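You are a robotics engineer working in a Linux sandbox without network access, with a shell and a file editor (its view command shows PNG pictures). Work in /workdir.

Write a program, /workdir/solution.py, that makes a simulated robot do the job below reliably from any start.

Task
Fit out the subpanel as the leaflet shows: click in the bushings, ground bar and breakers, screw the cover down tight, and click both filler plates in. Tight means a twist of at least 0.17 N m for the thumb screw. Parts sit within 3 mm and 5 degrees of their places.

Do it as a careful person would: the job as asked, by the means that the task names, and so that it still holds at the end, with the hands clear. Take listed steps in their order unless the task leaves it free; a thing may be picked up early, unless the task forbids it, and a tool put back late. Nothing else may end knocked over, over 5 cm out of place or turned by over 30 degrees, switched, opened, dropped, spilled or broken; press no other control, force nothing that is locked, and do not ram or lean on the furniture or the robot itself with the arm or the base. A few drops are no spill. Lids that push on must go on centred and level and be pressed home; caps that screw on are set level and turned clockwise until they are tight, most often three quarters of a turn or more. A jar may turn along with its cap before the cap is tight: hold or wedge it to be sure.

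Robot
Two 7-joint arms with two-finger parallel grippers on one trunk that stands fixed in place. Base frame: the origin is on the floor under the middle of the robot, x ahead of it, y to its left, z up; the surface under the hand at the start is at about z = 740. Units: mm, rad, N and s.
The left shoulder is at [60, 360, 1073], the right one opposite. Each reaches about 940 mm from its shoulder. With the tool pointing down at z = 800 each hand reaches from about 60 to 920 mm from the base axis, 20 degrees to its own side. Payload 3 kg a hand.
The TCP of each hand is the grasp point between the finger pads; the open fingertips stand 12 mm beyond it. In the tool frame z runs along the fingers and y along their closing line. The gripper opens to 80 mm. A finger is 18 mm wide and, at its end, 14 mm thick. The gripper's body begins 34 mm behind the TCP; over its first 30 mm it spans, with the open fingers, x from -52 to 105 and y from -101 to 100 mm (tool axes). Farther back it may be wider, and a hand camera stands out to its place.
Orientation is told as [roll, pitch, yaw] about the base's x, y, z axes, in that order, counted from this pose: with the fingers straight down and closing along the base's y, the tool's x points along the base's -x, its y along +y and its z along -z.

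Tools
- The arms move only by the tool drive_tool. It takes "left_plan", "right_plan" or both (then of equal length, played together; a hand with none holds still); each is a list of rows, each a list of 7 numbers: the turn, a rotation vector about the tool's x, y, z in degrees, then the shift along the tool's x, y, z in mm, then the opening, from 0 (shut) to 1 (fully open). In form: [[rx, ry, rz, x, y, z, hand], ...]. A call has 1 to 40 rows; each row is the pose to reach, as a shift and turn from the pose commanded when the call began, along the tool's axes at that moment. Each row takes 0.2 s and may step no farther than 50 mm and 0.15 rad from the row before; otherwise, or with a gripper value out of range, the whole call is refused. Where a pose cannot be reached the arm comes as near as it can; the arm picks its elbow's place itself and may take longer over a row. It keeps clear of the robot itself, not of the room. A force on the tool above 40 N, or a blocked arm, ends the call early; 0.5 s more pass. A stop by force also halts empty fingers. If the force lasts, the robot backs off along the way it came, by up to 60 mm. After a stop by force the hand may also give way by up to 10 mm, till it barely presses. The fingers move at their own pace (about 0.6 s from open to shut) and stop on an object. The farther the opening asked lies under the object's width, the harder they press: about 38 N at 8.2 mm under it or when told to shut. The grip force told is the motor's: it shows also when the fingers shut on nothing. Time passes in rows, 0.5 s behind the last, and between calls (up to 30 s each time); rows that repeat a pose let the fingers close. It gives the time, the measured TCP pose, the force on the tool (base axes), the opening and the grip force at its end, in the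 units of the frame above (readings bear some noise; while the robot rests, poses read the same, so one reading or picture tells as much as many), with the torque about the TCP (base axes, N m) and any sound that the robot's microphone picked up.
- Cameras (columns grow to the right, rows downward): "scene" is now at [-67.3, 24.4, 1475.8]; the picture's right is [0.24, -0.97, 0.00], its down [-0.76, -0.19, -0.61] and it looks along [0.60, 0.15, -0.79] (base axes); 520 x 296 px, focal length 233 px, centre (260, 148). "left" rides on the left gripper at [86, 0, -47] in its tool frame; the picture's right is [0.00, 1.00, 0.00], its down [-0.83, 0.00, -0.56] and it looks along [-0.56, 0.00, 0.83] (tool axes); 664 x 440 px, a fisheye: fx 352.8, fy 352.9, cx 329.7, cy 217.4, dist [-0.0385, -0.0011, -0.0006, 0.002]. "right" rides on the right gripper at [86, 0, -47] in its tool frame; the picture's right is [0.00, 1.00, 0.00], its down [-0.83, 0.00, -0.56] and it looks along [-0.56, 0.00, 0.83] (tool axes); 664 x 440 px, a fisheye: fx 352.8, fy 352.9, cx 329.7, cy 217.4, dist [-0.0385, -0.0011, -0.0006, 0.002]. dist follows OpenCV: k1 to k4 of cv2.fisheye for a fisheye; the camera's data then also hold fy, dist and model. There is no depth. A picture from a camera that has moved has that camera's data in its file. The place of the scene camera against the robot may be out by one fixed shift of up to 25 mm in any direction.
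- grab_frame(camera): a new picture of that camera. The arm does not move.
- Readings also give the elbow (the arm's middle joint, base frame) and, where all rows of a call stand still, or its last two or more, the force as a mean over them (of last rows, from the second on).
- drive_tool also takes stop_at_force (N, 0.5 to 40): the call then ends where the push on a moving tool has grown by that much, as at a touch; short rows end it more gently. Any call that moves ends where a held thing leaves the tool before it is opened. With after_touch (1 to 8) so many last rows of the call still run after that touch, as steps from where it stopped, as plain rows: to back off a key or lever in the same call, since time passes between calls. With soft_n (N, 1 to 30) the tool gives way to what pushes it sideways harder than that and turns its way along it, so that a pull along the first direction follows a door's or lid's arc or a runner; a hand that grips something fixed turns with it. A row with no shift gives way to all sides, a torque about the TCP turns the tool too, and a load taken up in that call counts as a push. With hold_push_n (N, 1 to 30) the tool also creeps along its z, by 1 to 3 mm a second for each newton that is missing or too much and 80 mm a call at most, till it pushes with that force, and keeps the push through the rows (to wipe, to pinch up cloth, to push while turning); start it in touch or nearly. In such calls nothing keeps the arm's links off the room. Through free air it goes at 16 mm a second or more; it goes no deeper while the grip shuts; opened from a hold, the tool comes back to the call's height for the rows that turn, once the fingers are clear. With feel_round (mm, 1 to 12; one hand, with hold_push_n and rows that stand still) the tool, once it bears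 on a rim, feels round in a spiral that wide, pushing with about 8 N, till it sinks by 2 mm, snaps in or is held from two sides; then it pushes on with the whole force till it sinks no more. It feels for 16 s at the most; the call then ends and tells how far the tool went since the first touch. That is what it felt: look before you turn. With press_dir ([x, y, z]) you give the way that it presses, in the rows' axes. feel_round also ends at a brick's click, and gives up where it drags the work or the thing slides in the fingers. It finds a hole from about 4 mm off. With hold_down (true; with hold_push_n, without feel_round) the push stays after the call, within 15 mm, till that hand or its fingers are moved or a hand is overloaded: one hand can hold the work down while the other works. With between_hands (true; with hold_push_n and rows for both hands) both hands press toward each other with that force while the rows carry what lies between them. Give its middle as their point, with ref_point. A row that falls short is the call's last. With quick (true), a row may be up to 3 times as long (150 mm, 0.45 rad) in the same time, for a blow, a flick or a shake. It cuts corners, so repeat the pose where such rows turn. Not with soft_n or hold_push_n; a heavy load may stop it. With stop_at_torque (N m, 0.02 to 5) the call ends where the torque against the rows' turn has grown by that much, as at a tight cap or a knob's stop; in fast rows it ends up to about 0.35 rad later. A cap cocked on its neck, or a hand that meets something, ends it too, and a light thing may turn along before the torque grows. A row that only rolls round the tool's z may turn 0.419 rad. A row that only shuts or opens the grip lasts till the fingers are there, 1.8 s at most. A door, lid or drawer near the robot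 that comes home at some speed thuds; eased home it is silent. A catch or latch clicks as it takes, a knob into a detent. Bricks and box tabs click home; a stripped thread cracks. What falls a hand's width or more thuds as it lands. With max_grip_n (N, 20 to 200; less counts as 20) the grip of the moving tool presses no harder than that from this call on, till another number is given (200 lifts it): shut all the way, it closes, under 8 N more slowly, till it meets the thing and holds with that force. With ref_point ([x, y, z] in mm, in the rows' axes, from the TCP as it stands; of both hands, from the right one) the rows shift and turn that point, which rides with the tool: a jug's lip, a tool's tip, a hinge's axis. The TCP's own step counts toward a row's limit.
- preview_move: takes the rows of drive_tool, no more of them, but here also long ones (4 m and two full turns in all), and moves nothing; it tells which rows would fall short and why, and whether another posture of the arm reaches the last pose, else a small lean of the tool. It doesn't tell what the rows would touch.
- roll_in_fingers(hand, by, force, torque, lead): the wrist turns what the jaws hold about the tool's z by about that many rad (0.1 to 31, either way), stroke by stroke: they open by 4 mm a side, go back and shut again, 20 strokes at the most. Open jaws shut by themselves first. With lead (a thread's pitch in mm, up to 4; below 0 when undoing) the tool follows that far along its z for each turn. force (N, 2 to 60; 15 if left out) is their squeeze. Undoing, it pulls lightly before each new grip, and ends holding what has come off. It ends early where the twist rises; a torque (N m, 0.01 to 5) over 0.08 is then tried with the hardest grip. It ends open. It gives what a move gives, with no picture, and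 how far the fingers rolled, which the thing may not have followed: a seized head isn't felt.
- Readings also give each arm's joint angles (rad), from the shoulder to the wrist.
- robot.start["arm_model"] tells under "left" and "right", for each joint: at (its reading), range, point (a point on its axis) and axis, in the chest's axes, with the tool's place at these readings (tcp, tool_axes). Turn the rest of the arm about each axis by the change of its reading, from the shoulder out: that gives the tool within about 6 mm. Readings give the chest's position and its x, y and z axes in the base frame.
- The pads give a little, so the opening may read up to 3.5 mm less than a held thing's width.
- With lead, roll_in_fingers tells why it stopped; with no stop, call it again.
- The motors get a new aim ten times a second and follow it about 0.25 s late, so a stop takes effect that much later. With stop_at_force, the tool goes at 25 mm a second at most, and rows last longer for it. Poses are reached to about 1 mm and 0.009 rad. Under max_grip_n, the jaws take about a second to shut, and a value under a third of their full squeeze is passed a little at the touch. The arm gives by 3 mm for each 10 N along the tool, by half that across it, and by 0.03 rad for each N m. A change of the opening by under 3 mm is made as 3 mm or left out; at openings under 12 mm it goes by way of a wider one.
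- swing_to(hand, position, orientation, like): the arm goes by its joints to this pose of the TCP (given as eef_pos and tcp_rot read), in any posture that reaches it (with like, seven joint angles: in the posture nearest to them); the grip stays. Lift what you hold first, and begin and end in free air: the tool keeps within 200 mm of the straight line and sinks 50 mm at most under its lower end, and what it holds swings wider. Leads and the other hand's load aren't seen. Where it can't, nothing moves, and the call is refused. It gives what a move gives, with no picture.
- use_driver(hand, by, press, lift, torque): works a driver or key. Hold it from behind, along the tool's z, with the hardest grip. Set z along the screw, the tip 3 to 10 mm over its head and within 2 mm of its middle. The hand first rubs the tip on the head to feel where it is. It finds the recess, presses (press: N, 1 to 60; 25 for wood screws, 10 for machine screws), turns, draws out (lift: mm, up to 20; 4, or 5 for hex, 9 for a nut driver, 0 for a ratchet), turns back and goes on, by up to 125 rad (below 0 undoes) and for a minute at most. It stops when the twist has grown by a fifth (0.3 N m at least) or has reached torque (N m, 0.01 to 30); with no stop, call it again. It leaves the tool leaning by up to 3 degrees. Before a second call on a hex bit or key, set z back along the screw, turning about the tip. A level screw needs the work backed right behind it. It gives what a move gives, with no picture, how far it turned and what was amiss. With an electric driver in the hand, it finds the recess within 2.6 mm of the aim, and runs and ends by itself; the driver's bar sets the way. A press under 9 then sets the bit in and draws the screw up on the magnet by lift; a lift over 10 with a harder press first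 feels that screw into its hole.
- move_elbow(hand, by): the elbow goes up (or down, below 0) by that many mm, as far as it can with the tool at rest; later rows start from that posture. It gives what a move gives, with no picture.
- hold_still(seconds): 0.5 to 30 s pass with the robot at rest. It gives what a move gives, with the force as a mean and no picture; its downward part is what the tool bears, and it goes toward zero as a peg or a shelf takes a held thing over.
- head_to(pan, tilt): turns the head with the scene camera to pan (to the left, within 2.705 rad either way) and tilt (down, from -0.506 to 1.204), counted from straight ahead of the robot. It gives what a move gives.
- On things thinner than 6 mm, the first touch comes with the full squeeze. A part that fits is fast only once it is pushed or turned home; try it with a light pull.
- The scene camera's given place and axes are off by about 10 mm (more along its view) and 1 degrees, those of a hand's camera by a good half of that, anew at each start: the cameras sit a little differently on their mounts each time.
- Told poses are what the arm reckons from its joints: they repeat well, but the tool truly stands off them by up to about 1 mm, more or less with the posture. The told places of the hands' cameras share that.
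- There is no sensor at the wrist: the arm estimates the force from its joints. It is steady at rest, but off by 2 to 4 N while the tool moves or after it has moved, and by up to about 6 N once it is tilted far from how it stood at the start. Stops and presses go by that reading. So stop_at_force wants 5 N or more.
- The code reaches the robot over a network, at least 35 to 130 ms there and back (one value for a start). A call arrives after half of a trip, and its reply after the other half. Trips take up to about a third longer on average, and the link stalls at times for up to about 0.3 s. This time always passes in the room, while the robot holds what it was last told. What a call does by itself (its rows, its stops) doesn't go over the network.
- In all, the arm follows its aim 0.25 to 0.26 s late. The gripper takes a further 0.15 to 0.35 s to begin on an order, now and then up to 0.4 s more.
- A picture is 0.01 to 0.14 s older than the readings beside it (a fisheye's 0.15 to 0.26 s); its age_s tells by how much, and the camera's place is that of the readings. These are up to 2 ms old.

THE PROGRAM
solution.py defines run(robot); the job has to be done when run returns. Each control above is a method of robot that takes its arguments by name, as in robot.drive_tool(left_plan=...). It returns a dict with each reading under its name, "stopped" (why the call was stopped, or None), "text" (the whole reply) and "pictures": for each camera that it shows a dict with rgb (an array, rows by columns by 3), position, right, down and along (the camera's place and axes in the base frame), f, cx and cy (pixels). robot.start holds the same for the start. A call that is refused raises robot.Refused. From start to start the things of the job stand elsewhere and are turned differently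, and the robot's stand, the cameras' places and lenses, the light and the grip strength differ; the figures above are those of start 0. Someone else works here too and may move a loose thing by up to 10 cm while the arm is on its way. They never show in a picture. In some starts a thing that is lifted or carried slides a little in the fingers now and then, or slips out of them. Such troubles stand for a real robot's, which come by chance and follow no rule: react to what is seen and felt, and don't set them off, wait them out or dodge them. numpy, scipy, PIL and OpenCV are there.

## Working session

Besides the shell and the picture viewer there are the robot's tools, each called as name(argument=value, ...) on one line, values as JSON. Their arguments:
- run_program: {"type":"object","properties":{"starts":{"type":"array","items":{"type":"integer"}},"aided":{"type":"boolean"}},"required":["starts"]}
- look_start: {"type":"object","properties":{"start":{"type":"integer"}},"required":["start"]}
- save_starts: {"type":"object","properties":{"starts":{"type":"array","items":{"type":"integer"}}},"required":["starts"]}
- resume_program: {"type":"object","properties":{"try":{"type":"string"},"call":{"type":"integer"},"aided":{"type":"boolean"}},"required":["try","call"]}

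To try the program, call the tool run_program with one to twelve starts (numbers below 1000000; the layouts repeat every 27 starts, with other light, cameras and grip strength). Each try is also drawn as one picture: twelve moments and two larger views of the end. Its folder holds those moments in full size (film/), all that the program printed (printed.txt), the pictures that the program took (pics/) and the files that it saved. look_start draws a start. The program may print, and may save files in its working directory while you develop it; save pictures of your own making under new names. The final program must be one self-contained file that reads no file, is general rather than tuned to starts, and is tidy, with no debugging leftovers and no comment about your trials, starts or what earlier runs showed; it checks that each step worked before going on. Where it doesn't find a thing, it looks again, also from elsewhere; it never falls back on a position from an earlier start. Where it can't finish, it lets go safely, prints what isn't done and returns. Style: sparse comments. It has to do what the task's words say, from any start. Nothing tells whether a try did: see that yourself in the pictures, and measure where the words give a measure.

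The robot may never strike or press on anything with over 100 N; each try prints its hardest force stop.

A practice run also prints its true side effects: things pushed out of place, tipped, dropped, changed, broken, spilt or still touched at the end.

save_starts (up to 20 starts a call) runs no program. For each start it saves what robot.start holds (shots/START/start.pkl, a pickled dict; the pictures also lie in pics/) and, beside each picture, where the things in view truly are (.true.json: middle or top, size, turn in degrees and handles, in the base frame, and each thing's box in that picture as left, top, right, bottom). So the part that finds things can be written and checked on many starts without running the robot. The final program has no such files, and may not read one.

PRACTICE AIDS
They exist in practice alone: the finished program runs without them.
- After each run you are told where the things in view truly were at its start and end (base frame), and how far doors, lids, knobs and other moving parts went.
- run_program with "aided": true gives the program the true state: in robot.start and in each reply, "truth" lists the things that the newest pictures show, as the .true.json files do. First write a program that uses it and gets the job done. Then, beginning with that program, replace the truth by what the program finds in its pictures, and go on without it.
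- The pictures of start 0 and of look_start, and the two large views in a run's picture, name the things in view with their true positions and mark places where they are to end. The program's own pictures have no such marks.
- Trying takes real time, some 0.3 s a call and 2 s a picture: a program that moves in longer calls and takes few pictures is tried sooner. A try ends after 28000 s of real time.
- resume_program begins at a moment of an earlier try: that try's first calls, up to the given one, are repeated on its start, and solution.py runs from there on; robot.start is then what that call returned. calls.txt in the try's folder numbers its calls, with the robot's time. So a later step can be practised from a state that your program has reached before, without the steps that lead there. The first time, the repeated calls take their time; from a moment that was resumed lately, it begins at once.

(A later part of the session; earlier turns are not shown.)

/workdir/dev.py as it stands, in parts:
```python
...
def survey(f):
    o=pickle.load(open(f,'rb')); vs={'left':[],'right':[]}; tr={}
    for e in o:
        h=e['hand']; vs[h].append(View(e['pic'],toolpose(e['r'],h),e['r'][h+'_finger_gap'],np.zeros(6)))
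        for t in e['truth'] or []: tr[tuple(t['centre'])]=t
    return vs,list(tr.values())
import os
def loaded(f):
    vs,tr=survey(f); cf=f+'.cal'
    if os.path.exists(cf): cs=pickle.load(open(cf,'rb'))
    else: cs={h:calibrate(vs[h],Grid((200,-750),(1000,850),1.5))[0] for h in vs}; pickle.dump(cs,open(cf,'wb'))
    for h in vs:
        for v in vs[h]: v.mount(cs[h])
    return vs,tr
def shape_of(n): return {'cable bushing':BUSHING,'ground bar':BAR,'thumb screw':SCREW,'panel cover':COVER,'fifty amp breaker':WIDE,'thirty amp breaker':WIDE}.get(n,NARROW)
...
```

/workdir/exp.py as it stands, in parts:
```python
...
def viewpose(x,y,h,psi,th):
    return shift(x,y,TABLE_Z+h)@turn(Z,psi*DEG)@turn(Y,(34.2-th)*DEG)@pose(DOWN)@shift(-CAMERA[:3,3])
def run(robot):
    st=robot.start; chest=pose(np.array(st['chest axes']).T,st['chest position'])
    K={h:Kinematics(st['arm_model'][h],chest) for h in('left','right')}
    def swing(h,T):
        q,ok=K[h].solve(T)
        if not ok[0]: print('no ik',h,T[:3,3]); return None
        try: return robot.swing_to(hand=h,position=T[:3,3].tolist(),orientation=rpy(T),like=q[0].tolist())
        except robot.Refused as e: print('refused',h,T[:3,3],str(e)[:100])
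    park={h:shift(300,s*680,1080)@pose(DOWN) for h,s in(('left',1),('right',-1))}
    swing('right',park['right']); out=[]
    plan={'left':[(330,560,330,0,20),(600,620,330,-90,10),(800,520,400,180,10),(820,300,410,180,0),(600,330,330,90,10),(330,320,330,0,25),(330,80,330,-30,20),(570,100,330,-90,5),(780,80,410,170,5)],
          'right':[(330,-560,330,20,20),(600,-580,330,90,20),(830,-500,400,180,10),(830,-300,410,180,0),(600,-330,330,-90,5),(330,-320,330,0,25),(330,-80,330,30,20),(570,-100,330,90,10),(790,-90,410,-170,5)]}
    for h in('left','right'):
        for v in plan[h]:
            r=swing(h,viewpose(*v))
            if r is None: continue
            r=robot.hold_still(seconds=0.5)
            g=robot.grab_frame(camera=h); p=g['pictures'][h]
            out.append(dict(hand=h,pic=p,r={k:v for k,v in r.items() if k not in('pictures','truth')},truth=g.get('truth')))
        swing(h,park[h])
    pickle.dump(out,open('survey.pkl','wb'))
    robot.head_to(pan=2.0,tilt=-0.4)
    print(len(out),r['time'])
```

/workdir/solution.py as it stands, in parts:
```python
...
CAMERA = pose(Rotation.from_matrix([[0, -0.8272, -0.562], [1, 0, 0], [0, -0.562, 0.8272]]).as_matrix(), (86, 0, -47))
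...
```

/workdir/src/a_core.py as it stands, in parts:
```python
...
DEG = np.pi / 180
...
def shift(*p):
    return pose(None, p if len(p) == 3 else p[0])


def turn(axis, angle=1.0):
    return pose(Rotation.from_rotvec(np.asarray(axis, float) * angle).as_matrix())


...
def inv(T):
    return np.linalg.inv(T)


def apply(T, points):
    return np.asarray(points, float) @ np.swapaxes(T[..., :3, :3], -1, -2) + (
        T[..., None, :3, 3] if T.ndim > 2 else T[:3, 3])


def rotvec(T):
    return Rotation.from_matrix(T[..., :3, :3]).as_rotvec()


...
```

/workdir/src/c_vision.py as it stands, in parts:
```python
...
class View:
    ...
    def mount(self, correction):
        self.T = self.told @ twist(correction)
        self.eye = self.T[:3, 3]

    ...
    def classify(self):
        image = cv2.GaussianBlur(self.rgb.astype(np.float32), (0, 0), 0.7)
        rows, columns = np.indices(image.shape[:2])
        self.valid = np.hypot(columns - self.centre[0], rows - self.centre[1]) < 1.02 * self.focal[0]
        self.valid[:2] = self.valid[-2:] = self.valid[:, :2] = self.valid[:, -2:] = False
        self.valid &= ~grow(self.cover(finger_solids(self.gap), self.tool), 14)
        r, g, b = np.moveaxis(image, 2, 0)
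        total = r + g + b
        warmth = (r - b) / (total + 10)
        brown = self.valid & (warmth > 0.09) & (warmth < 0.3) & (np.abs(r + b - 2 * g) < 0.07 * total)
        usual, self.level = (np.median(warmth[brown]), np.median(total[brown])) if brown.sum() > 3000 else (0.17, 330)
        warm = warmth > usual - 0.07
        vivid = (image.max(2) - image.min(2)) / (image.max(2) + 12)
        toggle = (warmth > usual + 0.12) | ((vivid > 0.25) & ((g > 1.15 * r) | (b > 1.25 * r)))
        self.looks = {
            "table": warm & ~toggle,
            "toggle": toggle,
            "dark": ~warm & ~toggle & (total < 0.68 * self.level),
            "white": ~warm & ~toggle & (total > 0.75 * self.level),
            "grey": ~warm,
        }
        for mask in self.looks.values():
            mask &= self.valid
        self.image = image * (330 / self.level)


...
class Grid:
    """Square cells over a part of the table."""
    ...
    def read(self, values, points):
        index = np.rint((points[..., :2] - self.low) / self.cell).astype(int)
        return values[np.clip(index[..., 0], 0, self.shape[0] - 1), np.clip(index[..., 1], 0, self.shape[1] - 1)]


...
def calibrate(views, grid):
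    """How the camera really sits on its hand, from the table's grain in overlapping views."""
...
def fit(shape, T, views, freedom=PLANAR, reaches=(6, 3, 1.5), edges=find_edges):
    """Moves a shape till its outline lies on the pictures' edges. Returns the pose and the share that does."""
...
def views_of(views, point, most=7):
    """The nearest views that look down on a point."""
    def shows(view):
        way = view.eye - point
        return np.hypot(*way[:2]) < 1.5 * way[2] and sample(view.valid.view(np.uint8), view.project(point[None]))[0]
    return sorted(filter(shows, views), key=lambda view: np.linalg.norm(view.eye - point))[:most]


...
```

```bash
cd /workdir; cat > /tmp/c.py <<'E'
exec(open('/workdir/dev.py').read()); exec(open('exp.py').read())
plan={'left':[(330,560,330,0,20),(600,620,330,-90,10),(800,520,400,180,10),(820,300,410,180,0),(600,330,330,90,10),(330,320,330,0,25),(330,80,330,-30,20),(570,100,330,-90,5),(780,80,410,170,5)],
          'right':[(330,-560,330,20,20),(600,-580,330,90,20),(830,-500,400,180,10),(830,-300,410,180,0),(600,-330,330,-90,5),(330,-320,330,0,25),(330,-80,330,30,20),(570,-100,330,90,10),(790,-90,410,-170,5)]}
for s,by in ((27,280),(31,30),(33,80),(38,130)):
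  vs,tr=loaded(f'runs/015_start{s}/survey.pkl')
  for h in vs:
    V=vs[h]; C=[viewpose(*p) for p in plan[h]]; d=np.array([v.tool[:3,3]-c[:3,3] for v,c in zip(V,C)]);r=np.degrees([rotvec(v.tool@inv(c)) for v,c in zip(V,C)]); print(s,h,'read-cmd',d.mean(0),d.std(0),r.mean(0),r.std(0))
    if s==33 and h=='right': print(np.array([np.r_[v.told[:3,3]-(v.tool@CAMERA)[:3,3],np.degrees(rotvec(v.told@inv(v.tool@CAMERA)))] for v in V]))
    for mode in('told','tool'):
        if mode=='tool':
            for v in V: v.told=v.tool@CAMERA
        for v in V: v.mount(np.zeros(6))
        c,n,e=calibrate(V,Grid((200,-750),(1000,850),1.5)); T,sh=fit(BOX,shift(590,by,740)@turn(Z,-90*DEG),V)
        print('    ',mode,np.degrees(c[:3]),c[3:],n,round(e,2),T[:2,3]-(590,by),np.degrees(rotvec(T))[2].round(2))
E
python /tmp/c.py
```

```text
27 left read-cmd [-0.04  0.51 -0.05] [0.26 0.72 0.22] [0.04 0.   0.07] [0.11 0.11 0.15]
     told [-0.02 -0.44 -0.16] [-1.67  1.7  -3.86] 1172 0.2 [-0.24 -0.5 ] -90.06
     tool [-0.02 -0.5  -0.04] [-1.3   2.34 -3.67] 1171 0.29 [ 0.47 -0.17] -90.01
27 right read-cmd [-0.09 -0.25 -0.08] [0.23 0.37 0.28] [ 0.02 -0.02 -0.08] [0.16 0.16 0.1 ]
     told [-0.21  0.09  0.22] [-1.19 -2.14 -3.51] 410 0.3 [0.73 1.2 ] -89.94
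     tool [-0.27  0.1   0.3 ] [-1.4  -1.97 -3.93] 399 0.31 [-0.2   1.18] -89.92
31 left read-cmd [ 0.23 -0.13  0.01] [0.59 0.44 0.2 ] [-0.07 -0.    0.02] [0.1  0.12 0.12]
     told [0.57 0.01 0.19] [ 0.03  1.55 14.39] 1266 0.22 [-0.78 -0.08] -89.98
     tool [ 0.49 -0.01  0.34] [-0.05  1.31 14.24] 1253 0.27 [-0.54  0.3 ] -90.01
31 right read-cmd [-0.01 -0.14  0.09] [0.21 0.37 0.14] [ 0.01 -0.05 -0.09] [0.11 0.13 0.15]
     told [0.4  0.01 0.1 ] [1.82 2.25 4.73] 605 0.2 [ 2.17 -0.43] -90.12
     tool [ 0.4  -0.05  0.21] [1.97 2.65 3.85] 589 0.22 [ 1.07 -0.84] -90.15
33 left read-cmd [-0.   -0.02 -0.04] [0.23 0.24 0.16] [0.03 0.02 0.07] [0.12 0.11 0.12]
     told [-0.27  0.14 -0.35] [ 6.96  1.88 -3.19] 1369 0.16 [ 0.17 -0.05] -89.96
     tool [-0.38  0.12 -0.31] [ 7.1   1.63 -3.39] 1362 0.22 [0.33 0.26] -89.95
33 right read-cmd [ 0.04 -0.16 -0.03] [0.22 0.51 0.27] [ 0.03 -0.03 -0.02] [0.12 0.12 0.13]
[[ 0.12  1.32  0.73 -0.01  0.   -0.  ]
 [-0.13  1.73  0.81  0.05  0.08 -0.07]
 [-0.18  1.59  0.46 -0.08  0.07 -0.03]
 [-0.44  1.43  0.85 -0.03  0.05 -0.03]
 [-0.27  0.77  0.55  0.03  0.03  0.  ]
 [ 0.47  1.51  0.78 -0.02  0.01 -0.04]
 [ 0.25  1.55  0.87 -0.01  0.06 -0.06]
 [-0.21  1.74  0.58  0.04  0.04 -0.09]
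 [-0.52  1.44  0.81 -0.03  0.02 -0.03]]
     told [ 0.17 -0.19 -0.54] [-8.84 -0.57  7.52] 899 0.45 [-0.98  3.3 ] -89.88
     tool [ 0.26 -0.21 -0.49] [-8.71  0.84  7.49] 907 0.6 [-0.61  2.47] -89.74
38 left read-cmd [0.12 0.17 0.01] [0.2  0.36 0.25] [-0.04  0.04  0.04] [0.12 0.09 0.15]
     told [-0.17 -0.52  0.06] [-1.42  5.54 -6.01] 864 0.24 [-0.49  0.24] -89.94
     tool [-0.21 -0.56 -0.02] [-1.31  5.68 -5.91] 853 0.36 [0.32 0.59] -89.88
38 right read-cmd [ 0.11 -0.1  -0.05] [0.17 0.22 0.19] [-0.04 -0.04 -0.01] [0.14 0.1  0.11]
     told [0.26 0.23 0.16] [-5.35  0.83  0.26] 656 0.17 [1.1  0.35] -90.08
     tool [0.2  0.27 0.13] [-5.49  0.72 -0.65] 677 0.24 [-0.01 -0.49] -90.03
```

```bash
cd /workdir; python - <<'E'
s=open('exp.py').read()
a=s.index("    plan={"); b=s.index("    for h in('left','right'):\n        for v in plan")
s=s[:a]+'''    cal=[(370-86*np.cos(a*DEG),100-86*np.sin(a*DEG),167,a,34.2) for a in(-90,0,90,180)]+[(370+50*np.cos(a*DEG),100+50*np.sin(a*DEG),240,a,0) for a in(135,45,-45,-135)]
    plan={'left':cal+[(570,100,330,-90,5),(780,80,410,180,5),(820,300,410,180,0),(800,520,400,180,10),(600,330,330,90,10),(600,620,330,-90,10),(330,560,330,0,20),(330,320,330,0,25)],
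          'right':cal+[(330,-80,330,30,20),(570,-100,330,90,10),(790,-90,410,180,5),(850,-280,410,180,-5),(830,-500,400,180,10),(600,-330,330,-90,5),(600,-580,330,90,20),(330,-320,330,0,25),(330,-560,330,20,20)]}
'''+s[b:]
s=s.replace("    swing('right',park['right']); out=[]","    swing('right',park['right']); out=[]")
open('exp.py','w').write(s)
E
cat src/a_core.py src/b_models.py src/c_vision.py exp.py > solution.py
```

```text
(no output)
```

run_program(starts=[27,28,29,30,31,32,33,34,35,36,37,38], aided=true)

```text
start 27: the program ran to its end; ended at 142 s after 95 calls; force stops 0; side effects: none; picture: runs/016_start27/film.png
truly, at the start (base frame, mm): panel cover middle [539.0, 694.0, 759.0], turned 22.0 degrees; cable bushing middle [748.0, 91.0, 751.0], turned 8.0 degrees; cable bushing middle [762.0, 145.0, 751.0], turned 167.0 degrees; cable bushing middle [686.0, -183.0, 751.0], turned 13.0 degrees; cable bushing middle [433.0, -74.0, 751.0], turned 151.0 degrees; fifty amp breaker middle [676.0, -119.0, 773.0], turned -89.0 degrees; thirty amp breaker middle [563.0, 73.0, 759.0], turned 25.0 degrees; twenty amp breaker middle [334.0, -27.0, 749.0], turned -174.0 degrees; ground fault breaker middle [605.0, -41.0, 749.0], turned 18.0 degrees; fifteen amp breaker middle [745.0, -13.0, 749.0], turned 87.0 degrees; twenty amp breaker middle [467.0, -238.0, 749.0], turned -43.0 degrees; ground fault breaker middle [517.0, -66.0, 749.0], turned -123.0 degrees; fifteen amp breaker middle [448.0, 53.0, 749.0], turned -20.0 degrees; thumb screw middle [589.0, -185.0, 755.0], turned -5.0 degrees; thumb screw middle [758.0, -232.0, 755.0], turned -165.0 degrees; thumb screw middle [852.0, -21.0, 755.0], turned -169.0 degrees
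truly, at the end (base frame, mm): panel cover middle [539.0, 694.0, 759.0], turned 22.0 degrees; cable bushing middle [748.0, 91.0, 751.0], turned 8.0 degrees; cable bushing middle [762.0, 145.0, 751.0], turned 167.0 degrees; cable bushing middle [686.0, -183.0, 751.0], turned 13.0 degrees; cable bushing middle [433.0, -74.0, 751.0], turned 151.0 degrees; fifty amp breaker middle [676.0, -119.0, 773.0], turned -89.0 degrees; thirty amp breaker middle [563.0, 73.0, 759.0], turned 25.0 degrees; twenty amp breaker middle [334.0, -27.0, 749.0], turned -174.0 degrees; ground fault breaker middle [605.0, -41.0, 749.0], turned 18.0 degrees; fifteen amp breaker middle [745.0, -13.0, 749.0], turned 87.0 degrees; twenty amp breaker middle [467.0, -238.0, 749.0], turned -43.0 degrees; ground fault breaker middle [517.0, -66.0, 749.0], turned -123.0 degrees; fifteen amp breaker middle [448.0, 53.0, 749.0], turned -20.0 degrees; thumb screw middle [589.0, -185.0, 755.0], turned -5.0 degrees; thumb screw middle [758.0, -232.0, 755.0], turned -165.0 degrees; thumb screw middle [852.0, -21.0, 755.0], turned -169.0 degrees
no ik left [370. 100. 860.]
no ik right [370. 100. 860.]
refused right [303.02920213 166.97079787 892.78804251] it found no way there; nothing moved
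30 137.7

start 28: the program ran to its end; ended at 138 s after 95 calls; force stops 0; side effects: none; picture: runs/016_start28/film.png
truly, at the start (base frame, mm): panel cover middle [562.0, 331.0, 759.0], turned -170.0 degrees; cable bushing middle [661.0, -464.0, 751.0], turned -99.0 degrees; cable bushing middle [736.0, -123.0, 751.0], turned 106.0 degrees; cable bushing middle [866.0, -382.0, 751.0], turned -173.0 degrees; cable bushing middle [789.0, -487.0, 751.0], turned 92.0 degrees; ground bar middle [784.0, -59.0, 745.0], turned -96.0 degrees; fifty amp breaker middle [373.0, -351.0, 759.0], turned -78.0 degrees; thirty amp breaker middle [641.0, -373.0, 759.0], turned 87.0 degrees; twenty amp breaker middle [435.0, -211.0, 749.0], turned -54.0 degrees; ground fault breaker middle [715.0, 22.0, 773.0], turned -158.0 degrees; fifteen amp breaker middle [516.0, -359.0, 749.0], turned 58.0 degrees; twenty amp breaker middle [624.0, -296.0, 773.0], turned -79.0 degrees; ground fault breaker middle [535.0, -221.0, 749.0], turned -79.0 degrees; fifteen amp breaker middle [506.0, -548.0, 749.0], turned -92.0 degrees; thumb screw middle [608.0, -509.0, 755.0], turned 2.0 degrees; thumb screw middle [702.0, -255.0, 755.0], turned 139.0 degrees
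truly, at the end (base frame, mm): panel cover middle [562.0, 331.0, 759.0], turned -170.0 degrees; cable bushing middle [661.0, -464.0, 751.0], turned -99.0 degrees; cable bushing middle [736.0, -123.0, 751.0], turned 106.0 degrees; cable bushing middle [866.0, -382.0, 751.0], turned -173.0 degrees; cable bushing middle [789.0, -487.0, 751.0], turned 92.0 degrees; ground bar middle [784.0, -59.0, 745.0], turned -96.0 degrees; fifty amp breaker middle [373.0, -351.0, 759.0], turned -78.0 degrees; thirty amp breaker middle [641.0, -373.0, 759.0], turned 87.0 degrees; twenty amp breaker middle [435.0, -211.0, 749.0], turned -54.0 degrees; ground fault breaker middle [715.0, 22.0, 773.0], turned -158.0 degrees; fifteen amp breaker middle [516.0, -359.0, 749.0], turned 58.0 degrees; twenty amp breaker middle [624.0, -296.0, 773.0], turned -79.0 degrees; ground fault breaker middle [535.0, -221.0, 749.0], turned -79.0 degrees; fifteen amp breaker middle [506.0, -548.0, 749.0], turned -92.0 degrees; thumb screw middle [608.0, -509.0, 755.0], turned 2.0 degrees; thumb screw middle [702.0, -255.0, 755.0], turned 139.0 degrees
no ik left [370. 100. 860.]
no ik right [370. 100. 860.]
refused right [303.02920213 166.97079787 892.78804251] it found no way there; nothing moved
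30 134.2

start 29: the program ran to its end; ended at 140 s after 95 calls; force stops 0; side effects: none; picture: runs/016_start29/film.png
truly, at the start (base frame, mm): panel cover middle [556.0, 416.0, 759.0], turned -170.0 degrees; cable bushing middle [806.0, -492.0, 751.0], turned -42.0 degrees; cable bushing middle [864.0, -310.0, 751.0], turned -44.0 degrees; cable bushing middle [799.0, -413.0, 751.0], turned -86.0 degrees; cable bushing middle [742.0, -480.0, 751.0], turned -91.0 degrees; ground bar middle [749.0, 173.0, 745.0], turned -56.0 degrees; fifty amp breaker middle [589.0, -450.0, 759.0], turned 114.0 degrees; thirty amp breaker middle [582.0, -254.0, 759.0], turned 28.0 degrees; twenty amp breaker middle [761.0, -232.0, 749.0], turned -171.0 degrees; ground fault breaker middle [754.0, -41.0, 749.0], turned -143.0 degrees; fifteen amp breaker middle [718.0, -386.0, 749.0], turned 13.0 degrees; twenty amp breaker middle [711.0, -272.0, 749.0], turned 63.0 degrees; ground fault breaker middle [393.0, -117.0, 749.0], turned -56.0 degrees; fifteen amp breaker middle [364.0, -353.0, 749.0], turned -9.0 degrees; thumb screw middle [736.0, -324.0, 755.0], turned 149.0 degrees; thumb screw middle [878.0, -392.0, 755.0], turned -170.0 degrees
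truly, at the end (base frame, mm): panel cover middle [556.0, 416.0, 759.0], turned -170.0 degrees; cable bushing middle [806.0, -492.0, 751.0], turned -42.0 degrees; cable bushing middle [864.0, -310.0, 751.0], turned -44.0 degrees; cable bushing middle [799.0, -413.0, 751.0], turned -86.0 degrees; cable bushing middle [742.0, -480.0, 751.0], turned -91.0 degrees; ground bar middle [749.0, 173.0, 745.0], turned -56.0 degrees; fifty amp breaker middle [589.0, -450.0, 759.0], turned 114.0 degrees; thirty amp breaker middle [582.0, -254.0, 759.0], turned 28.0 degrees; twenty amp breaker middle [761.0, -232.0, 749.0], turned -171.0 degrees; ground fault breaker middle [754.0, -41.0, 749.0], turned -143.0 degrees; fifteen amp breaker middle [718.0, -386.0, 749.0], turned 13.0 degrees; twenty amp breaker middle [711.0, -272.0, 749.0], turned 63.0 degrees; ground fault breaker middle [393.0, -117.0, 749.0], turned -56.0 degrees; fifteen amp breaker middle [364.0, -353.0, 749.0], turned -9.0 degrees; thumb screw middle [736.0, -324.0, 755.0], turned 149.0 degrees; thumb screw middle [878.0, -392.0, 755.0], turned -170.0 degrees
no ik left [370. 100. 860.]
no ik right [370. 100. 860.]
refused right [303.02920213 166.97079787 892.78804251] it found no way there; nothing moved
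30 135.7

start 30: the program ran to its end; ended at 148 s after 95 calls; force stops 0; side effects: none; picture: runs/016_start30/film.png
truly, at the start (base frame, mm): panel cover middle [545.0, 476.0, 759.0], turned -144.0 degrees; cable bushing middle [734.0, -155.0, 751.0], turned -95.0 degrees; cable bushing middle [751.0, -459.0, 751.0], turned 20.0 degrees; cable bushing middle [790.0, -190.0, 751.0], turned 29.0 degrees; cable bushing middle [520.0, -454.0, 751.0], turned -140.0 degrees; ground bar middle [745.0, 141.0, 745.0], turned 161.0 degrees; fifty amp breaker middle [645.0, -437.0, 759.0], turned 99.0 degrees; thirty amp breaker middle [613.0, -150.0, 759.0], turned 112.0 degrees; twenty amp breaker middle [323.0, -123.0, 749.0], turned 53.0 degrees; ground fault breaker middle [758.0, 47.0, 749.0], turned 107.0 degrees; fifteen amp breaker middle [511.0, -229.0, 749.0], turned 176.0 degrees; twenty amp breaker middle [656.0, -334.0, 749.0], turned -15.0 degrees; ground fault breaker middle [426.0, -391.0, 749.0], turned -153.0 degrees; fifteen amp breaker middle [791.0, -368.0, 749.0], turned 174.0 degrees; thumb screw middle [787.0, -100.0, 755.0], turned 125.0 degrees; thumb screw middle [874.0, -368.0, 755.0], turned -85.0 degrees
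truly, at the end (base frame, mm): panel cover middle [545.0, 476.0, 759.0], turned -144.0 degrees; cable bushing middle [734.0, -155.0, 751.0], turned -95.0 degrees; cable bushing middle [751.0, -459.0, 751.0], turned 20.0 degrees; cable bushing middle [790.0, -190.0, 751.0], turned 29.0 degrees; cable bushing middle [520.0, -454.0, 751.0], turned -140.0 degrees; ground bar middle [745.0, 141.0, 745.0], turned 161.0 degrees; fifty amp breaker middle [645.0, -437.0, 759.0], turned 99.0 degrees; thirty amp breaker middle [613.0, -150.0, 759.0], turned 112.0 degrees; twenty amp breaker middle [323.0, -123.0, 749.0], turned 53.0 degrees; ground fault breaker middle [758.0, 47.0, 749.0], turned 107.0 degrees; fifteen amp breaker middle [511.0, -229.0, 749.0], turned 176.0 degrees; twenty amp breaker middle [656.0, -334.0, 749.0], turned -15.0 degrees; ground fault breaker middle [426.0, -391.0, 749.0], turned -153.0 degrees; fifteen amp breaker middle [791.0, -368.0, 749.0], turned 174.0 degrees; thumb screw middle [787.0, -100.0, 755.0], turned 125.0 degrees; thumb screw middle [874.0, -368.0, 755.0], turned -85.0 degrees
no ik left [370. 100. 860.]
no ik right [370. 100. 860.]
refused right [303.02920213 166.97079787 892.78804251] it found no way there; nothing moved
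30 142.9

start 31: the program ran to its end; ended at 137 s after 95 calls; force stops 0; side effects: none; picture: runs/016_start31/film.png
truly, at the start (base frame, mm): panel cover middle [736.0, 412.0, 759.0], turned -175.0 degrees; cable bushing middle [739.0, 77.0, 751.0], turned -175.0 degrees; cable bushing middle [373.0, -101.0, 751.0], turned -113.0 degrees; cable bushing middle [763.0, -483.0, 751.0], turned 154.0 degrees; cable bushing middle [688.0, -227.0, 751.0], turned 141.0 degrees; ground bar middle [677.0, 246.0, 745.0], turned -11.0 degrees; fifty amp breaker middle [758.0, -9.0, 759.0], turned -20.0 degrees; thirty amp breaker middle [540.0, -336.0, 759.0], turned -162.0 degrees; twenty amp breaker middle [658.0, -398.0, 749.0], turned -173.0 degrees; ground fault breaker middle [751.0, -127.0, 749.0], turned 156.0 degrees; fifteen amp breaker middle [534.0, -178.0, 749.0], turned 23.0 degrees; twenty amp breaker middle [600.0, -220.0, 749.0], turned 114.0 degrees; ground fault breaker middle [442.0, -474.0, 749.0], turned -161.0 degrees; fifteen amp breaker middle [868.0, -236.0, 749.0], turned -26.0 degrees; thumb screw middle [789.0, 126.0, 755.0], turned 86.0 degrees; thumb screw middle [638.0, -306.0, 755.0], turned -61.0 degrees
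truly, at the end (base frame, mm): panel cover middle [736.0, 412.0, 759.0], turned -175.0 degrees; cable bushing middle [373.0, -101.0, 751.0], turned -113.0 degrees; cable bushing middle [763.0, -483.0, 751.0], turned 154.0 degrees; cable bushing middle [688.0, -227.0, 751.0], turned 141.0 degrees; ground bar middle [677.0, 246.0, 745.0], turned -11.0 degrees; fifty amp breaker middle [758.0, -9.0, 759.0], turned -20.0 degrees; thirty amp breaker middle [540.0, -336.0, 759.0], turned -162.0 degrees; twenty amp breaker middle [658.0, -398.0, 749.0], turned -173.0 degrees; ground fault breaker middle [751.0, -127.0, 749.0], turned 156.0 degrees; fifteen amp breaker middle [534.0, -178.0, 749.0], turned 23.0 degrees; twenty amp breaker middle [600.0, -220.0, 749.0], turned 114.0 degrees; ground fault breaker middle [442.0, -474.0, 749.0], turned -161.0 degrees; fifteen amp breaker middle [868.0, -236.0, 749.0], turned -26.0 degrees; thumb screw middle [789.0, 126.0, 755.0], turned 86.0 degrees; thumb screw middle [638.0, -306.0, 755.0], turned -61.0 degrees; thumb screw middle [820.0, -480.0, 755.0], turned -103.0 degrees
no ik left [370. 100. 860.]
no ik right [370. 100. 860.]
refused right [303.02920213 166.97079787 892.78804251] it found no way there; nothing moved
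30 131.8

start 32: the program ran to its end; ended at 140 s after 95 calls; force stops 0; side effects: none; picture: runs/016_start32/film.png
truly, at the start (base frame, mm): panel cover middle [549.0, 450.0, 759.0], turned 22.0 degrees; cable bushing middle [732.0, 6.0, 751.0], turned -123.0 degrees; cable bushing middle [778.0, -186.0, 751.0], turned 67.0 degrees; cable bushing middle [532.0, -396.0, 751.0], turned -176.0 degrees; cable bushing middle [850.0, -246.0, 751.0], turned 30.0 degrees; ground bar middle [748.0, -71.0, 745.0], turned 156.0 degrees; fifty amp breaker middle [742.0, -296.0, 759.0], turned 103.0 degrees; thirty amp breaker middle [404.0, -121.0, 759.0], turned 121.0 degrees; twenty amp breaker middle [419.0, -415.0, 749.0], turned -175.0 degrees; ground fault breaker middle [682.0, -146.0, 773.0], turned -97.0 degrees; fifteen amp breaker middle [521.0, -193.0, 749.0], turned 96.0 degrees; twenty amp breaker middle [634.0, -338.0, 749.0], turned -84.0 degrees; ground fault breaker middle [407.0, -248.0, 749.0], turned 132.0 degrees; fifteen amp breaker middle [626.0, -450.0, 749.0], turned -170.0 degrees; thumb screw middle [741.0, -399.0, 755.0], turned -1.0 degrees; thumb screw middle [895.0, -149.0, 755.0], turned 79.0 degrees
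truly, at the end (base frame, mm): panel cover middle [549.0, 450.0, 759.0], turned 22.0 degrees; cable bushing middle [778.0, -186.0, 751.0], turned 67.0 degrees; cable bushing middle [532.0, -396.0, 751.0], turned -176.0 degrees; cable bushing middle [850.0, -246.0, 751.0], turned 30.0 degrees; ground bar middle [748.0, -71.0, 745.0], turned 156.0 degrees; fifty amp breaker middle [742.0, -296.0, 759.0], turned 103.0 degrees; thirty amp breaker middle [404.0, -121.0, 759.0], turned 121.0 degrees; twenty amp breaker middle [419.0, -415.0, 749.0], turned -175.0 degrees; ground fault breaker middle [682.0, -146.0, 773.0], turned -97.0 degrees; fifteen amp breaker middle [521.0, -193.0, 749.0], turned 96.0 degrees; twenty amp breaker middle [634.0, -338.0, 749.0], turned -84.0 degrees; ground fault breaker middle [407.0, -248.0, 749.0], turned 132.0 degrees; fifteen amp breaker middle [626.0, -450.0, 749.0], turned -170.0 degrees; thumb screw middle [741.0, -399.0, 755.0], turned -1.0 degrees; thumb screw middle [895.0, -149.0, 755.0], turned 79.0 degrees; thumb screw middle [687.0, -207.0, 755.0], turned -7.0 degrees
no ik left [370. 100. 860.]
no ik right [370. 100. 860.]
refused right [303.02920213 166.97079787 892.78804251] it found no way there; nothing moved
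30 135.9

start 33: the program ran to its end; ended at 136 s after 93 calls; force stops 0; side effects: none; picture: runs/016_start33/film.png
truly, at the start (base frame, mm): panel cover middle [588.0, 469.0, 759.0], turned -34.0 degrees; cable bushing middle [438.0, -59.0, 751.0], turned 147.0 degrees; cable bushing middle [878.0, -384.0, 751.0], turned -66.0 degrees; cable bushing middle [781.0, -287.0, 751.0], turned 178.0 degrees; ground bar middle [768.0, 199.0, 745.0], turned -125.0 degrees; fifty amp breaker middle [415.0, -188.0, 759.0], turned -137.0 degrees; thirty amp breaker middle [637.0, -391.0, 759.0], turned 153.0 degrees; twenty amp breaker middle [563.0, -239.0, 749.0], turned 98.0 degrees; ground fault breaker middle [702.0, -161.0, 749.0], turned -69.0 degrees; fifteen amp breaker middle [379.0, -317.0, 749.0], turned -166.0 degrees; twenty amp breaker middle [919.0, -146.0, 773.0], turned -179.0 degrees; ground fault breaker middle [448.0, -411.0, 749.0], turned -78.0 degrees; fifteen amp breaker middle [883.0, -265.0, 749.0], turned -136.0 degrees; thumb screw middle [799.0, -70.0, 755.0], turned -79.0 degrees; thumb screw middle [635.0, -237.0, 755.0], turned -145.0 degrees; thumb screw middle [797.0, 6.0, 755.0], turned -40.0 degrees
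truly, at the end (base frame, mm): panel cover middle [588.0, 469.0, 759.0], turned -34.0 degrees; cable bushing middle [438.0, -59.0, 751.0], turned 147.0 degrees; cable bushing middle [878.0, -384.0, 751.0], turned -66.0 degrees; cable bushing middle [781.0, -287.0, 751.0], turned 178.0 degrees; ground bar middle [768.0, 199.0, 745.0], turned -125.0 degrees; fifty amp breaker middle [415.0, -188.0, 759.0], turned -137.0 degrees; thirty amp breaker middle [637.0, -391.0, 759.0], turned 153.0 degrees; twenty amp breaker middle [563.0, -239.0, 749.0], turned 98.0 degrees; ground fault breaker middle [702.0, -161.0, 749.0], turned -69.0 degrees; fifteen amp breaker middle [379.0, -317.0, 749.0], turned -166.0 degrees; ground fault breaker middle [448.0, -411.0, 749.0], turned -78.0 degrees; fifteen amp breaker middle [883.0, -265.0, 749.0], turned -136.0 degrees; thumb screw middle [799.0, -70.0, 755.0], turned -79.0 degrees; thumb screw middle [635.0, -237.0, 755.0], turned -145.0 degrees; thumb screw middle [797.0, 6.0, 755.0], turned -40.0 degrees; thumb screw middle [551.0, -144.0, 755.0], turned -160.0 degrees
no ik left [370. 100. 860.]
no ik right [370. 100. 860.]
refused right [303.02920213 166.97079787 892.78804251] it found no way there; nothing moved
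refused right [ 392.21773574  -44.07857352 1003.33963337] it found no way there; nothing moved
29 131.9

start 34: the program ran to its end; ended at 149 s after 95 calls; force stops 0; side effects: none; picture: runs/016_start34/film.png
truly, at the start (base frame, mm): panel cover middle [671.0, 412.0, 759.0], turned -166.0 degrees; cable bushing middle [360.0, -322.0, 751.0], turned 164.0 degrees; cable bushing middle [928.0, -339.0, 751.0], turned -97.0 degrees; cable bushing middle [344.0, -240.0, 751.0], turned 155.0 degrees; cable bushing middle [542.0, -377.0, 751.0], turned 32.0 degrees; ground bar middle [789.0, 162.0, 748.0], turned -59.0 degrees; fifty amp breaker middle [455.0, -147.0, 759.0], turned 13.0 degrees; thirty amp breaker middle [762.0, -314.0, 759.0], turned -24.0 degrees; twenty amp breaker middle [569.0, -222.0, 750.0], turned -132.0 degrees; ground fault breaker middle [667.0, -441.0, 749.0], turned -36.0 degrees; fifteen amp breaker middle [359.0, -473.0, 749.0], turned 159.0 degrees; twenty amp breaker middle [717.0, -540.0, 749.0], turned 172.0 degrees; ground fault breaker middle [736.0, -192.0, 749.0], turned -30.0 degrees; fifteen amp breaker middle [537.0, -551.0, 749.0], turned -28.0 degrees; thumb screw middle [799.0, -35.0, 755.0], turned -49.0 degrees; thumb screw middle [560.0, -303.0, 755.0], turned -110.0 degrees
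truly, at the end (base frame, mm): panel cover middle [671.0, 412.0, 759.0], turned -166.0 degrees; cable bushing middle [360.0, -322.0, 751.0], turned 164.0 degrees; cable bushing middle [928.0, -339.0, 751.0], turned -97.0 degrees; cable bushing middle [344.0, -240.0, 751.0], turned 155.0 degrees; cable bushing middle [542.0, -377.0, 751.0], turned 32.0 degrees; ground bar middle [789.0, 162.0, 748.0], turned -59.0 degrees; fifty amp breaker middle [455.0, -147.0, 759.0], turned 13.0 degrees; thirty amp breaker middle [762.0, -314.0, 759.0], turned -24.0 degrees; twenty amp breaker middle [569.0, -222.0, 750.0], turned -132.0 degrees; ground fault breaker middle [667.0, -441.0, 749.0], turned -36.0 degrees; fifteen amp breaker middle [359.0, -473.0, 749.0], turned 159.0 degrees; twenty amp breaker middle [717.0, -540.0, 749.0], turned 172.0 degrees; ground fault breaker middle [736.0, -192.0, 749.0], turned -30.0 degrees; fifteen amp breaker middle [537.0, -551.0, 749.0], turned -28.0 degrees; thumb screw middle [799.0, -35.0, 755.0], turned -49.0 degrees; thumb screw middle [560.0, -303.0, 755.0], turned -110.0 degrees
no ik left [370. 100. 860.]
no ik right [370. 100. 860.]
refused right [303.02920213 166.97079787 892.78804251] it found no way there; nothing moved
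30 144.0

start 35: the program ran to its end; ended at 138 s after 95 calls; force stops 0; side effects: none; picture: runs/016_start35/film.png
truly, at the start (base frame, mm): panel cover middle [636.0, 511.0, 759.0], turned -66.0 degrees; cable bushing middle [707.0, -357.0, 751.0], turned -168.0 degrees; cable bushing middle [775.0, 79.0, 751.0], turned -42.0 degrees; cable bushing middle [627.0, -420.0, 751.0], turned -122.0 degrees; cable bushing middle [904.0, -162.0, 751.0], turned 54.0 degrees; ground bar middle [749.0, 203.0, 745.0], turned -91.0 degrees; fifty amp breaker middle [659.0, -254.0, 759.0], turned 108.0 degrees; thirty amp breaker middle [337.0, -61.0, 759.0], turned -141.0 degrees; twenty amp breaker middle [561.0, -260.0, 773.0], turned -91.0 degrees; ground fault breaker middle [543.0, -151.0, 749.0], turned 142.0 degrees; fifteen amp breaker middle [426.0, -353.0, 749.0], turned -85.0 degrees; twenty amp breaker middle [537.0, -362.0, 749.0], turned 62.0 degrees; ground fault breaker middle [652.0, -134.0, 773.0], turned 81.0 degrees; fifteen amp breaker middle [403.0, -179.0, 749.0], turned 82.0 degrees; thumb screw middle [792.0, -84.0, 755.0], turned -151.0 degrees; thumb screw middle [788.0, -152.0, 755.0], turned -86.0 degrees
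truly, at the end (base frame, mm): panel cover middle [636.0, 511.0, 759.0], turned -66.0 degrees; cable bushing middle [707.0, -357.0, 751.0], turned -168.0 degrees; cable bushing middle [775.0, 79.0, 751.0], turned -42.0 degrees; cable bushing middle [627.0, -420.0, 751.0], turned -122.0 degrees; cable bushing middle [904.0, -162.0, 751.0], turned 54.0 degrees; ground bar middle [749.0, 203.0, 745.0], turned -91.0 degrees; fifty amp breaker middle [659.0, -254.0, 759.0], turned 108.0 degrees; thirty amp breaker middle [337.0, -61.0, 759.0], turned -141.0 degrees; twenty amp breaker middle [561.0, -260.0, 773.0], turned -91.0 degrees; ground fault breaker middle [543.0, -151.0, 749.0], turned 142.0 degrees; fifteen amp breaker middle [426.0, -353.0, 749.0], turned -85.0 degrees; twenty amp breaker middle [537.0, -362.0, 749.0], turned 62.0 degrees; ground fault breaker middle [652.0, -134.0, 773.0], turned 81.0 degrees; fifteen amp breaker middle [403.0, -179.0, 749.0], turned 82.0 degrees; thumb screw middle [792.0, -84.0, 755.0], turned -151.0 degrees; thumb screw middle [788.0, -152.0, 755.0], turned -86.0 degrees
no ik left [370. 100. 860.]
no ik right [370. 100. 860.]
refused right [303.02920213 166.97079787 892.78804251] it found no way there; nothing moved
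30 133.4

start 36: the program ran to its end; ended at 138 s after 95 calls; force stops 0; side effects: none; picture: runs/016_start36/film.png
truly, at the start (base frame, mm): panel cover middle [484.0, 366.0, 759.0], turned -22.0 degrees; cable bushing middle [741.0, -135.0, 751.0], turned -91.0 degrees; cable bushing middle [800.0, -201.0, 751.0], turned -107.0 degrees; cable bushing middle [471.0, -421.0, 751.0], turned 128.0 degrees; cable bushing middle [709.0, -454.0, 751.0], turned -42.0 degrees; ground bar middle [559.0, 172.0, 745.0], turned 171.0 degrees; fifty amp breaker middle [474.0, -539.0, 759.0], turned 178.0 degrees; thirty amp breaker middle [418.0, -115.0, 759.0], turned -39.0 degrees; twenty amp breaker middle [633.0, -505.0, 749.0], turned -75.0 degrees; ground fault breaker middle [733.0, -333.0, 749.0], turned -100.0 degrees; fifteen amp breaker middle [562.0, -278.0, 749.0], turned 9.0 degrees; twenty amp breaker middle [458.0, -333.0, 749.0], turned -11.0 degrees; ground fault breaker middle [424.0, -226.0, 749.0], turned -102.0 degrees; fifteen amp breaker middle [586.0, -404.0, 749.0], turned -24.0 degrees; thumb screw middle [817.0, -49.0, 755.0], turned -69.0 degrees; thumb screw middle [716.0, -204.0, 755.0], turned 128.0 degrees
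truly, at the end (base frame, mm): panel cover middle [484.0, 366.0, 759.0], turned -22.0 degrees; cable bushing middle [741.0, -135.0, 751.0], turned -91.0 degrees; cable bushing middle [800.0, -201.0, 751.0], turned -107.0 degrees; cable bushing middle [471.0, -421.0, 751.0], turned 128.0 degrees; cable bushing middle [709.0, -454.0, 751.0], turned -42.0 degrees; ground bar middle [559.0, 172.0, 745.0], turned 171.0 degrees; fifty amp breaker middle [474.0, -539.0, 759.0], turned 178.0 degrees; thirty amp breaker middle [418.0, -115.0, 759.0], turned -39.0 degrees; twenty amp breaker middle [633.0, -505.0, 749.0], turned -75.0 degrees; ground fault breaker middle [733.0, -333.0, 749.0], turned -100.0 degrees; fifteen amp breaker middle [562.0, -278.0, 749.0], turned 9.0 degrees; twenty amp breaker middle [458.0, -333.0, 749.0], turned -11.0 degrees; ground fault breaker middle [424.0, -226.0, 749.0], turned -102.0 degrees; fifteen amp breaker middle [586.0, -404.0, 749.0], turned -24.0 degrees; thumb screw middle [817.0, -49.0, 755.0], turned -69.0 degrees; thumb screw middle [716.0, -204.0, 755.0], turned 128.0 degrees
no ik left [370. 100. 860.]
no ik right [370. 100. 860.]
refused right [303.02920213 166.97079787 892.78804251] it found no way there; nothing moved
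30 133.4

start 37: the program ran to its end; ended at 140 s after 95 calls; force stops 0; side effects: none; picture: runs/016_start37/film.png
truly, at the start (base frame, mm): panel cover middle [582.0, 415.0, 759.0], turned 104.0 degrees; cable bushing middle [854.0, -310.0, 751.0], turned 148.0 degrees; cable bushing middle [861.0, -369.0, 751.0], turned -151.0 degrees; cable bushing middle [685.0, -368.0, 751.0], turned 2.0 degrees; ground bar middle [779.0, 279.0, 745.0], turned 88.0 degrees; fifty amp breaker middle [521.0, -202.0, 759.0], turned -155.0 degrees; thirty amp breaker middle [335.0, -229.0, 759.0], turned 68.0 degrees; twenty amp breaker middle [714.0, -490.0, 749.0], turned -126.0 degrees; ground fault breaker middle [444.0, -513.0, 749.0], turned -168.0 degrees; fifteen amp breaker middle [358.0, -376.0, 749.0], turned 102.0 degrees; twenty amp breaker middle [733.0, 19.0, 749.0], turned 32.0 degrees; ground fault breaker middle [334.0, -105.0, 749.0], turned -13.0 degrees; fifteen amp breaker middle [646.0, -255.0, 749.0], turned -154.0 degrees; thumb screw middle [689.0, -170.0, 755.0], turned -108.0 degrees; thumb screw middle [743.0, -209.0, 755.0], turned 76.0 degrees; thumb screw middle [499.0, -403.0, 755.0], turned 85.0 degrees
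truly, at the end (base frame, mm): panel cover middle [582.0, 415.0, 759.0], turned 104.0 degrees; cable bushing middle [854.0, -310.0, 751.0], turned 148.0 degrees; cable bushing middle [861.0, -369.0, 751.0], turned -151.0 degrees; cable bushing middle [685.0, -368.0, 751.0], turned 2.0 degrees; ground bar middle [779.0, 279.0, 745.0], turned 88.0 degrees; fifty amp breaker middle [521.0, -202.0, 759.0], turned -155.0 degrees; thirty amp breaker middle [335.0, -229.0, 759.0], turned 68.0 degrees; twenty amp breaker middle [714.0, -490.0, 749.0], turned -126.0 degrees; ground fault breaker middle [444.0, -513.0, 749.0], turned -168.0 degrees; fifteen amp breaker middle [358.0, -376.0, 749.0], turned 102.0 degrees; ground fault breaker middle [334.0, -105.0, 749.0], turned -13.0 degrees; fifteen amp breaker middle [646.0, -255.0, 749.0], turned -154.0 degrees; thumb screw middle [689.0, -170.0, 755.0], turned -108.0 degrees; thumb screw middle [743.0, -209.0, 755.0], turned 76.0 degrees; thumb screw middle [499.0, -403.0, 755.0], turned 85.0 degrees; thumb screw middle [736.0, -178.0, 755.0], turned 101.0 degrees
no ik left [370. 100. 860.]
no ik right [370. 100. 860.]
refused right [303.02920213 166.97079787 892.78804251] it found no way there; nothing moved
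30 134.9

start 38: the program ran to its end; ended at 138 s after 95 calls; force stops 0; side effects: none; picture: runs/016_start38/film.png
truly, at the start (base frame, mm): panel cover middle [527.0, 491.0, 759.0], turned -180.0 degrees; cable bushing middle [757.0, -66.0, 751.0], turned 131.0 degrees; cable bushing middle [646.0, -84.0, 751.0], turned 69.0 degrees; cable bushing middle [592.0, -94.0, 751.0], turned -34.0 degrees; cable bushing middle [506.0, -393.0, 751.0], turned 84.0 degrees; ground bar middle [770.0, 210.0, 745.0], turned 55.0 degrees; fifty amp breaker middle [751.0, -218.0, 773.0], turned -119.0 degrees; thirty amp breaker middle [430.0, -2.0, 759.0], turned 63.0 degrees; twenty amp breaker middle [379.0, -144.0, 749.0], turned -136.0 degrees; ground fault breaker middle [615.0, -374.0, 749.0], turned -153.0 degrees; fifteen amp breaker middle [628.0, -231.0, 749.0], turned -136.0 degrees; twenty amp breaker middle [753.0, 15.0, 749.0], turned -86.0 degrees; ground fault breaker middle [507.0, -245.0, 749.0], turned 137.0 degrees; fifteen amp breaker middle [779.0, -383.0, 749.0], turned 122.0 degrees; thumb screw middle [925.0, -160.0, 755.0], turned -50.0 degrees; thumb screw middle [807.0, 100.0, 755.0], turned 67.0 degrees
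truly, at the end (base frame, mm): panel cover middle [527.0, 491.0, 759.0], turned -180.0 degrees; cable bushing middle [757.0, -66.0, 751.0], turned 131.0 degrees; cable bushing middle [646.0, -84.0, 751.0], turned 69.0 degrees; cable bushing middle [592.0, -94.0, 751.0], turned -34.0 degrees; cable bushing middle [506.0, -393.0, 751.0], turned 84.0 degrees; ground bar middle [770.0, 210.0, 745.0], turned 55.0 degrees; fifty amp breaker middle [751.0, -218.0, 773.0], turned -119.0 degrees; thirty amp breaker middle [430.0, -2.0, 759.0], turned 63.0 degrees; twenty amp breaker middle [379.0, -144.0, 749.0], turned -136.0 degrees; ground fault breaker middle [615.0, -374.0, 749.0], turned -153.0 degrees; fifteen amp breaker middle [628.0, -231.0, 749.0], turned -136.0 degrees; twenty amp breaker middle [753.0, 15.0, 749.0], turned -86.0 degrees; ground fault breaker middle [507.0, -245.0, 749.0], turned 137.0 degrees; fifteen amp breaker middle [779.0, -383.0, 749.0], turned 122.0 degrees; thumb screw middle [807.0, 100.0, 755.0], turned 67.0 degrees; thumb screw middle [738.0, -127.0, 755.0], turned 105.0 degrees
no ik left [370. 100. 860.]
no ik right [370. 100. 860.]
refused right [303.02920213 166.97079787 892.78804251] it found no way there; nothing moved
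30 133.6
```

```bash
cd /workdir; python - <<'E'
s=open('/workdir/src/c_vision.py').read()
s=s.replace("warm = warmth > usual - 0.07\n","warm = warmth > usual - 0.07 + np.clip(0.55 - total / self.level, 0, 0.3) * 0.4\n")
open('/workdir/src/c_vision.py','w').write(s)
s=open('/workdir/dev.py').read()
s=s.replace("    return vs,list(tr.values())","""    for h in vs:
        d=np.mean([v.told[:3,3]-(v.tool@CAMERA)[:3,3] for v in vs[h]],0)
        for v in vs[h]: v.told[:3,3]-=d; v.mount(np.zeros(6))
    return vs,list(tr.values())""")
open('/workdir/dev.py','w').write(s)
E
cat > /tmp/c.py <<'E'
exec(open('/workdir/dev.py').read())
for s in range(27,35):
  vs,tr=survey(f'runs/016_start{s}/survey.pkl'); by=None
  for h in vs:
    V=vs[h]; close=[v for v in V if v.eye[2]<1000]; out=[]
    for name,W,g in (('close',close,Grid((190,-150),(620,350),0.8)),('all',V,Grid((200,-600),(1000,750),1.5))):
        for v in V: v.mount(np.zeros(6))
        c,n,e=calibrate(W,g)
        for v in V: v.mount(c)
        if by is None: by=max((fit(BOX,shift(590,y,740)@turn(Z,-90*DEG),V,reaches=(25,10,3)) for y in range(-120,320,40)),key=lambda r:r[1])[0][1,3].round(-1)
        T,sh=fit(BOX,shift(590,by,740)@turn(Z,-90*DEG),V); E=[]
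        for t in tr:
            S=shape_of(t['name']); p=np.array(t['centre']); U=views_of(V,p)
            if S in(BUSHING,SCREW) and t['tilt']==0 and len(U)>2:
                Q,k=fit(S,shift(p[0],p[1],740)@S.rests[0],U); E.append((apply(Q,S.middle)-p)[:2])
        print(s,h[0],name[0],np.degrees(c[:3]),c[3:],n,round(e,2),'box',T[:2,3]-(590,by),round(sh,2),np.median(E,0) if E else '')
E
python /tmp/c.py
```

```text
27 l c [ 0.07 -0.51 -0.01] [-1.74  2.01 -3.95] 3750 0.15 box [ 0.34 -0.5 ] 0.69 [-0.38 -0.76]
27 l a [-0.03 -0.42 -0.17] [-1.87  1.61 -3.89] 2356 0.21 box [ 0.16 -0.33] 0.74 [ 0.17 -0.74]
27 r c [-0.26  0.03  0.31] [-1.1  -2.97 -2.5 ] 1814 0.22 box [0.06 0.29] 0.56 [0.41 0.25]
27 r a [-0.33  0.09  0.23] [-1.27 -3.02 -3.95] 1060 0.24 box [0.19 0.94] 0.59 [0.28 0.52]
28 l c [ 0.38 -0.08  0.08] [ 1.87  6.15 12.24] 2032 0.18 box [0.93 0.29] 0.77 
28 l a [ 0.32 -0.06  0.16] [ 1.77  5.85 12.65] 2989 0.21 box [0.58 0.03] 0.77 
28 r c [-1.37 -0.23  0.95] [ 5.98 -4.78 -5.94] 3719 0.38 box [ 2.4  -2.15] 0.29 [-0.57  0.41]
28 r a [-0.3   0.    0.45] [  5.66   1.47 -14.46] 2471 0.5 box [-0.62  0.69] 0.69 [-0.13  0.62]
29 l c [0.18 0.64 0.23] [-4.65 -1.56  9.18] 3116 0.32 box [ 0.5  -0.11] 0.82 
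29 l a [0.22 0.56 0.24] [-4.33 -1.27  8.6 ] 3297 0.33 box [0.61 0.07] 0.83 
29 r c [-0.1  -0.08 -0.47] [ 7.03  1.42 -0.98] 1192 0.15 box [-0.08  0.21] 0.88 [0.34 0.42]
29 r a [-0.19 -0.05 -0.46] [ 6.93  1.12 -1.05] 1804 0.21 box [-0.07  0.27] 0.88 [0.18 0.36]
30 l c [ 0.16 -0.87  0.43] [-0.17 -7.04 -2.49] 5789 0.27 box [-0.09  0.36] 0.8 
30 l a [ 0.1  -1.06  0.6 ] [ 0.58 -7.32 -2.16] 3939 0.23 box [-0.4   0.02] 0.83 
30 r c [ 0.1  -0.28 -0.25] [-5.98  1.4  -7.79] 1971 0.17 box [ 0.16 -0.23] 0.8 [-0.08  0.13]
30 r a [-0.01 -0.22 -0.32] [-6.1   0.84 -6.94] 2023 0.27 box [-0.25  0.16] 0.81 [-0.21  0.45]
31 l c [ 0.55 -0.1   0.45] [ 0.15  1.28 14.61] 2782 0.19 box [-0.75 -0.91] 0.56 [-1.17 -0.37]
31 l a [0.54 0.01 0.19] [-0.09  1.26 14.34] 2926 0.24 box [-0.38  0.09] 0.74 [-0.37  0.01]
31 r c [ 0.51 -0.    0.16] [1.65 2.63 4.05] 967 0.24 box [ 1.33 -1.18] 0.6 [ 0.74 -1.27]
31 r a [0.35 0.01 0.09] [1.68 2.06 3.74] 1519 0.24 box [ 1.27 -0.92] 0.62 [ 0.75 -1.16]
32 l c [-0.45  0.3  -0.34] [ 6.47 -2.73  7.03] 4487 0.15 box [-0.08  0.  ] 0.83 [-0.54  0.65]
32 l a [-0.53  0.34 -0.44] [ 6.44 -3.11  7.01] 3328 0.21 box [0.02 0.08] 0.84 [-0.14  0.47]
32 r c [-0.82 -0.41 -0.1 ] [0.76 1.36 6.2 ] 3637 0.41 box [-0.43 -1.04] 0.5 [-1.35 -1.96]
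32 r a [-0.43 -0.34 -0.38] [0.85 3.24 4.27] 2199 0.43 box [-0.3  -1.59] 0.79 [-1.49 -1.37]
33 l c [-0.17  0.05 -0.13] [ 6.9   2.44 -4.65] 6219 0.19 box [0.67 0.25] 0.65 [-0.5  -0.08]
33 l a [-0.27  0.15 -0.36] [ 6.67  1.77 -3.27] 3635 0.22 box [0.17 0.38] 0.87 [-0.13  0.65]
33 r c [ 0.04 -1.13  0.76] [-5.94 -0.65  4.83] 3702 0.6 box [ 1.5  -2.46] 0.32 [ 0.41 -0.65]
33 r a [ 0.16 -0.24 -0.55] [-8.56 -0.32  6.88] 1623 0.63 box [-0.61  2.05] 0.62 [-0.12  1.8 ]
34 l c [ 0.4  -0.64 -0.41] [ 1.4   0.96 -6.73] 5927 0.16 box [0.85 0.3 ] 0.74 [0.65 0.21]
34 l a [ 0.39 -0.71 -0.31] [ 1.68  0.94 -6.73] 4266 0.16 box [ 0.58 -0.  ] 0.75 [0.2  0.18]
34 r c [ 0.22 -0.36 -0.18] [-1.15  7.64  3.28] 455 0.18 box [0.48 0.19] 0.65 [0.34 0.19]
34 r a [ 0.28 -0.35 -0.28] [-1.08  7.77  3.63] 1132 0.2 box [0.39 0.44] 0.66 [0.35 0.2 ]
```

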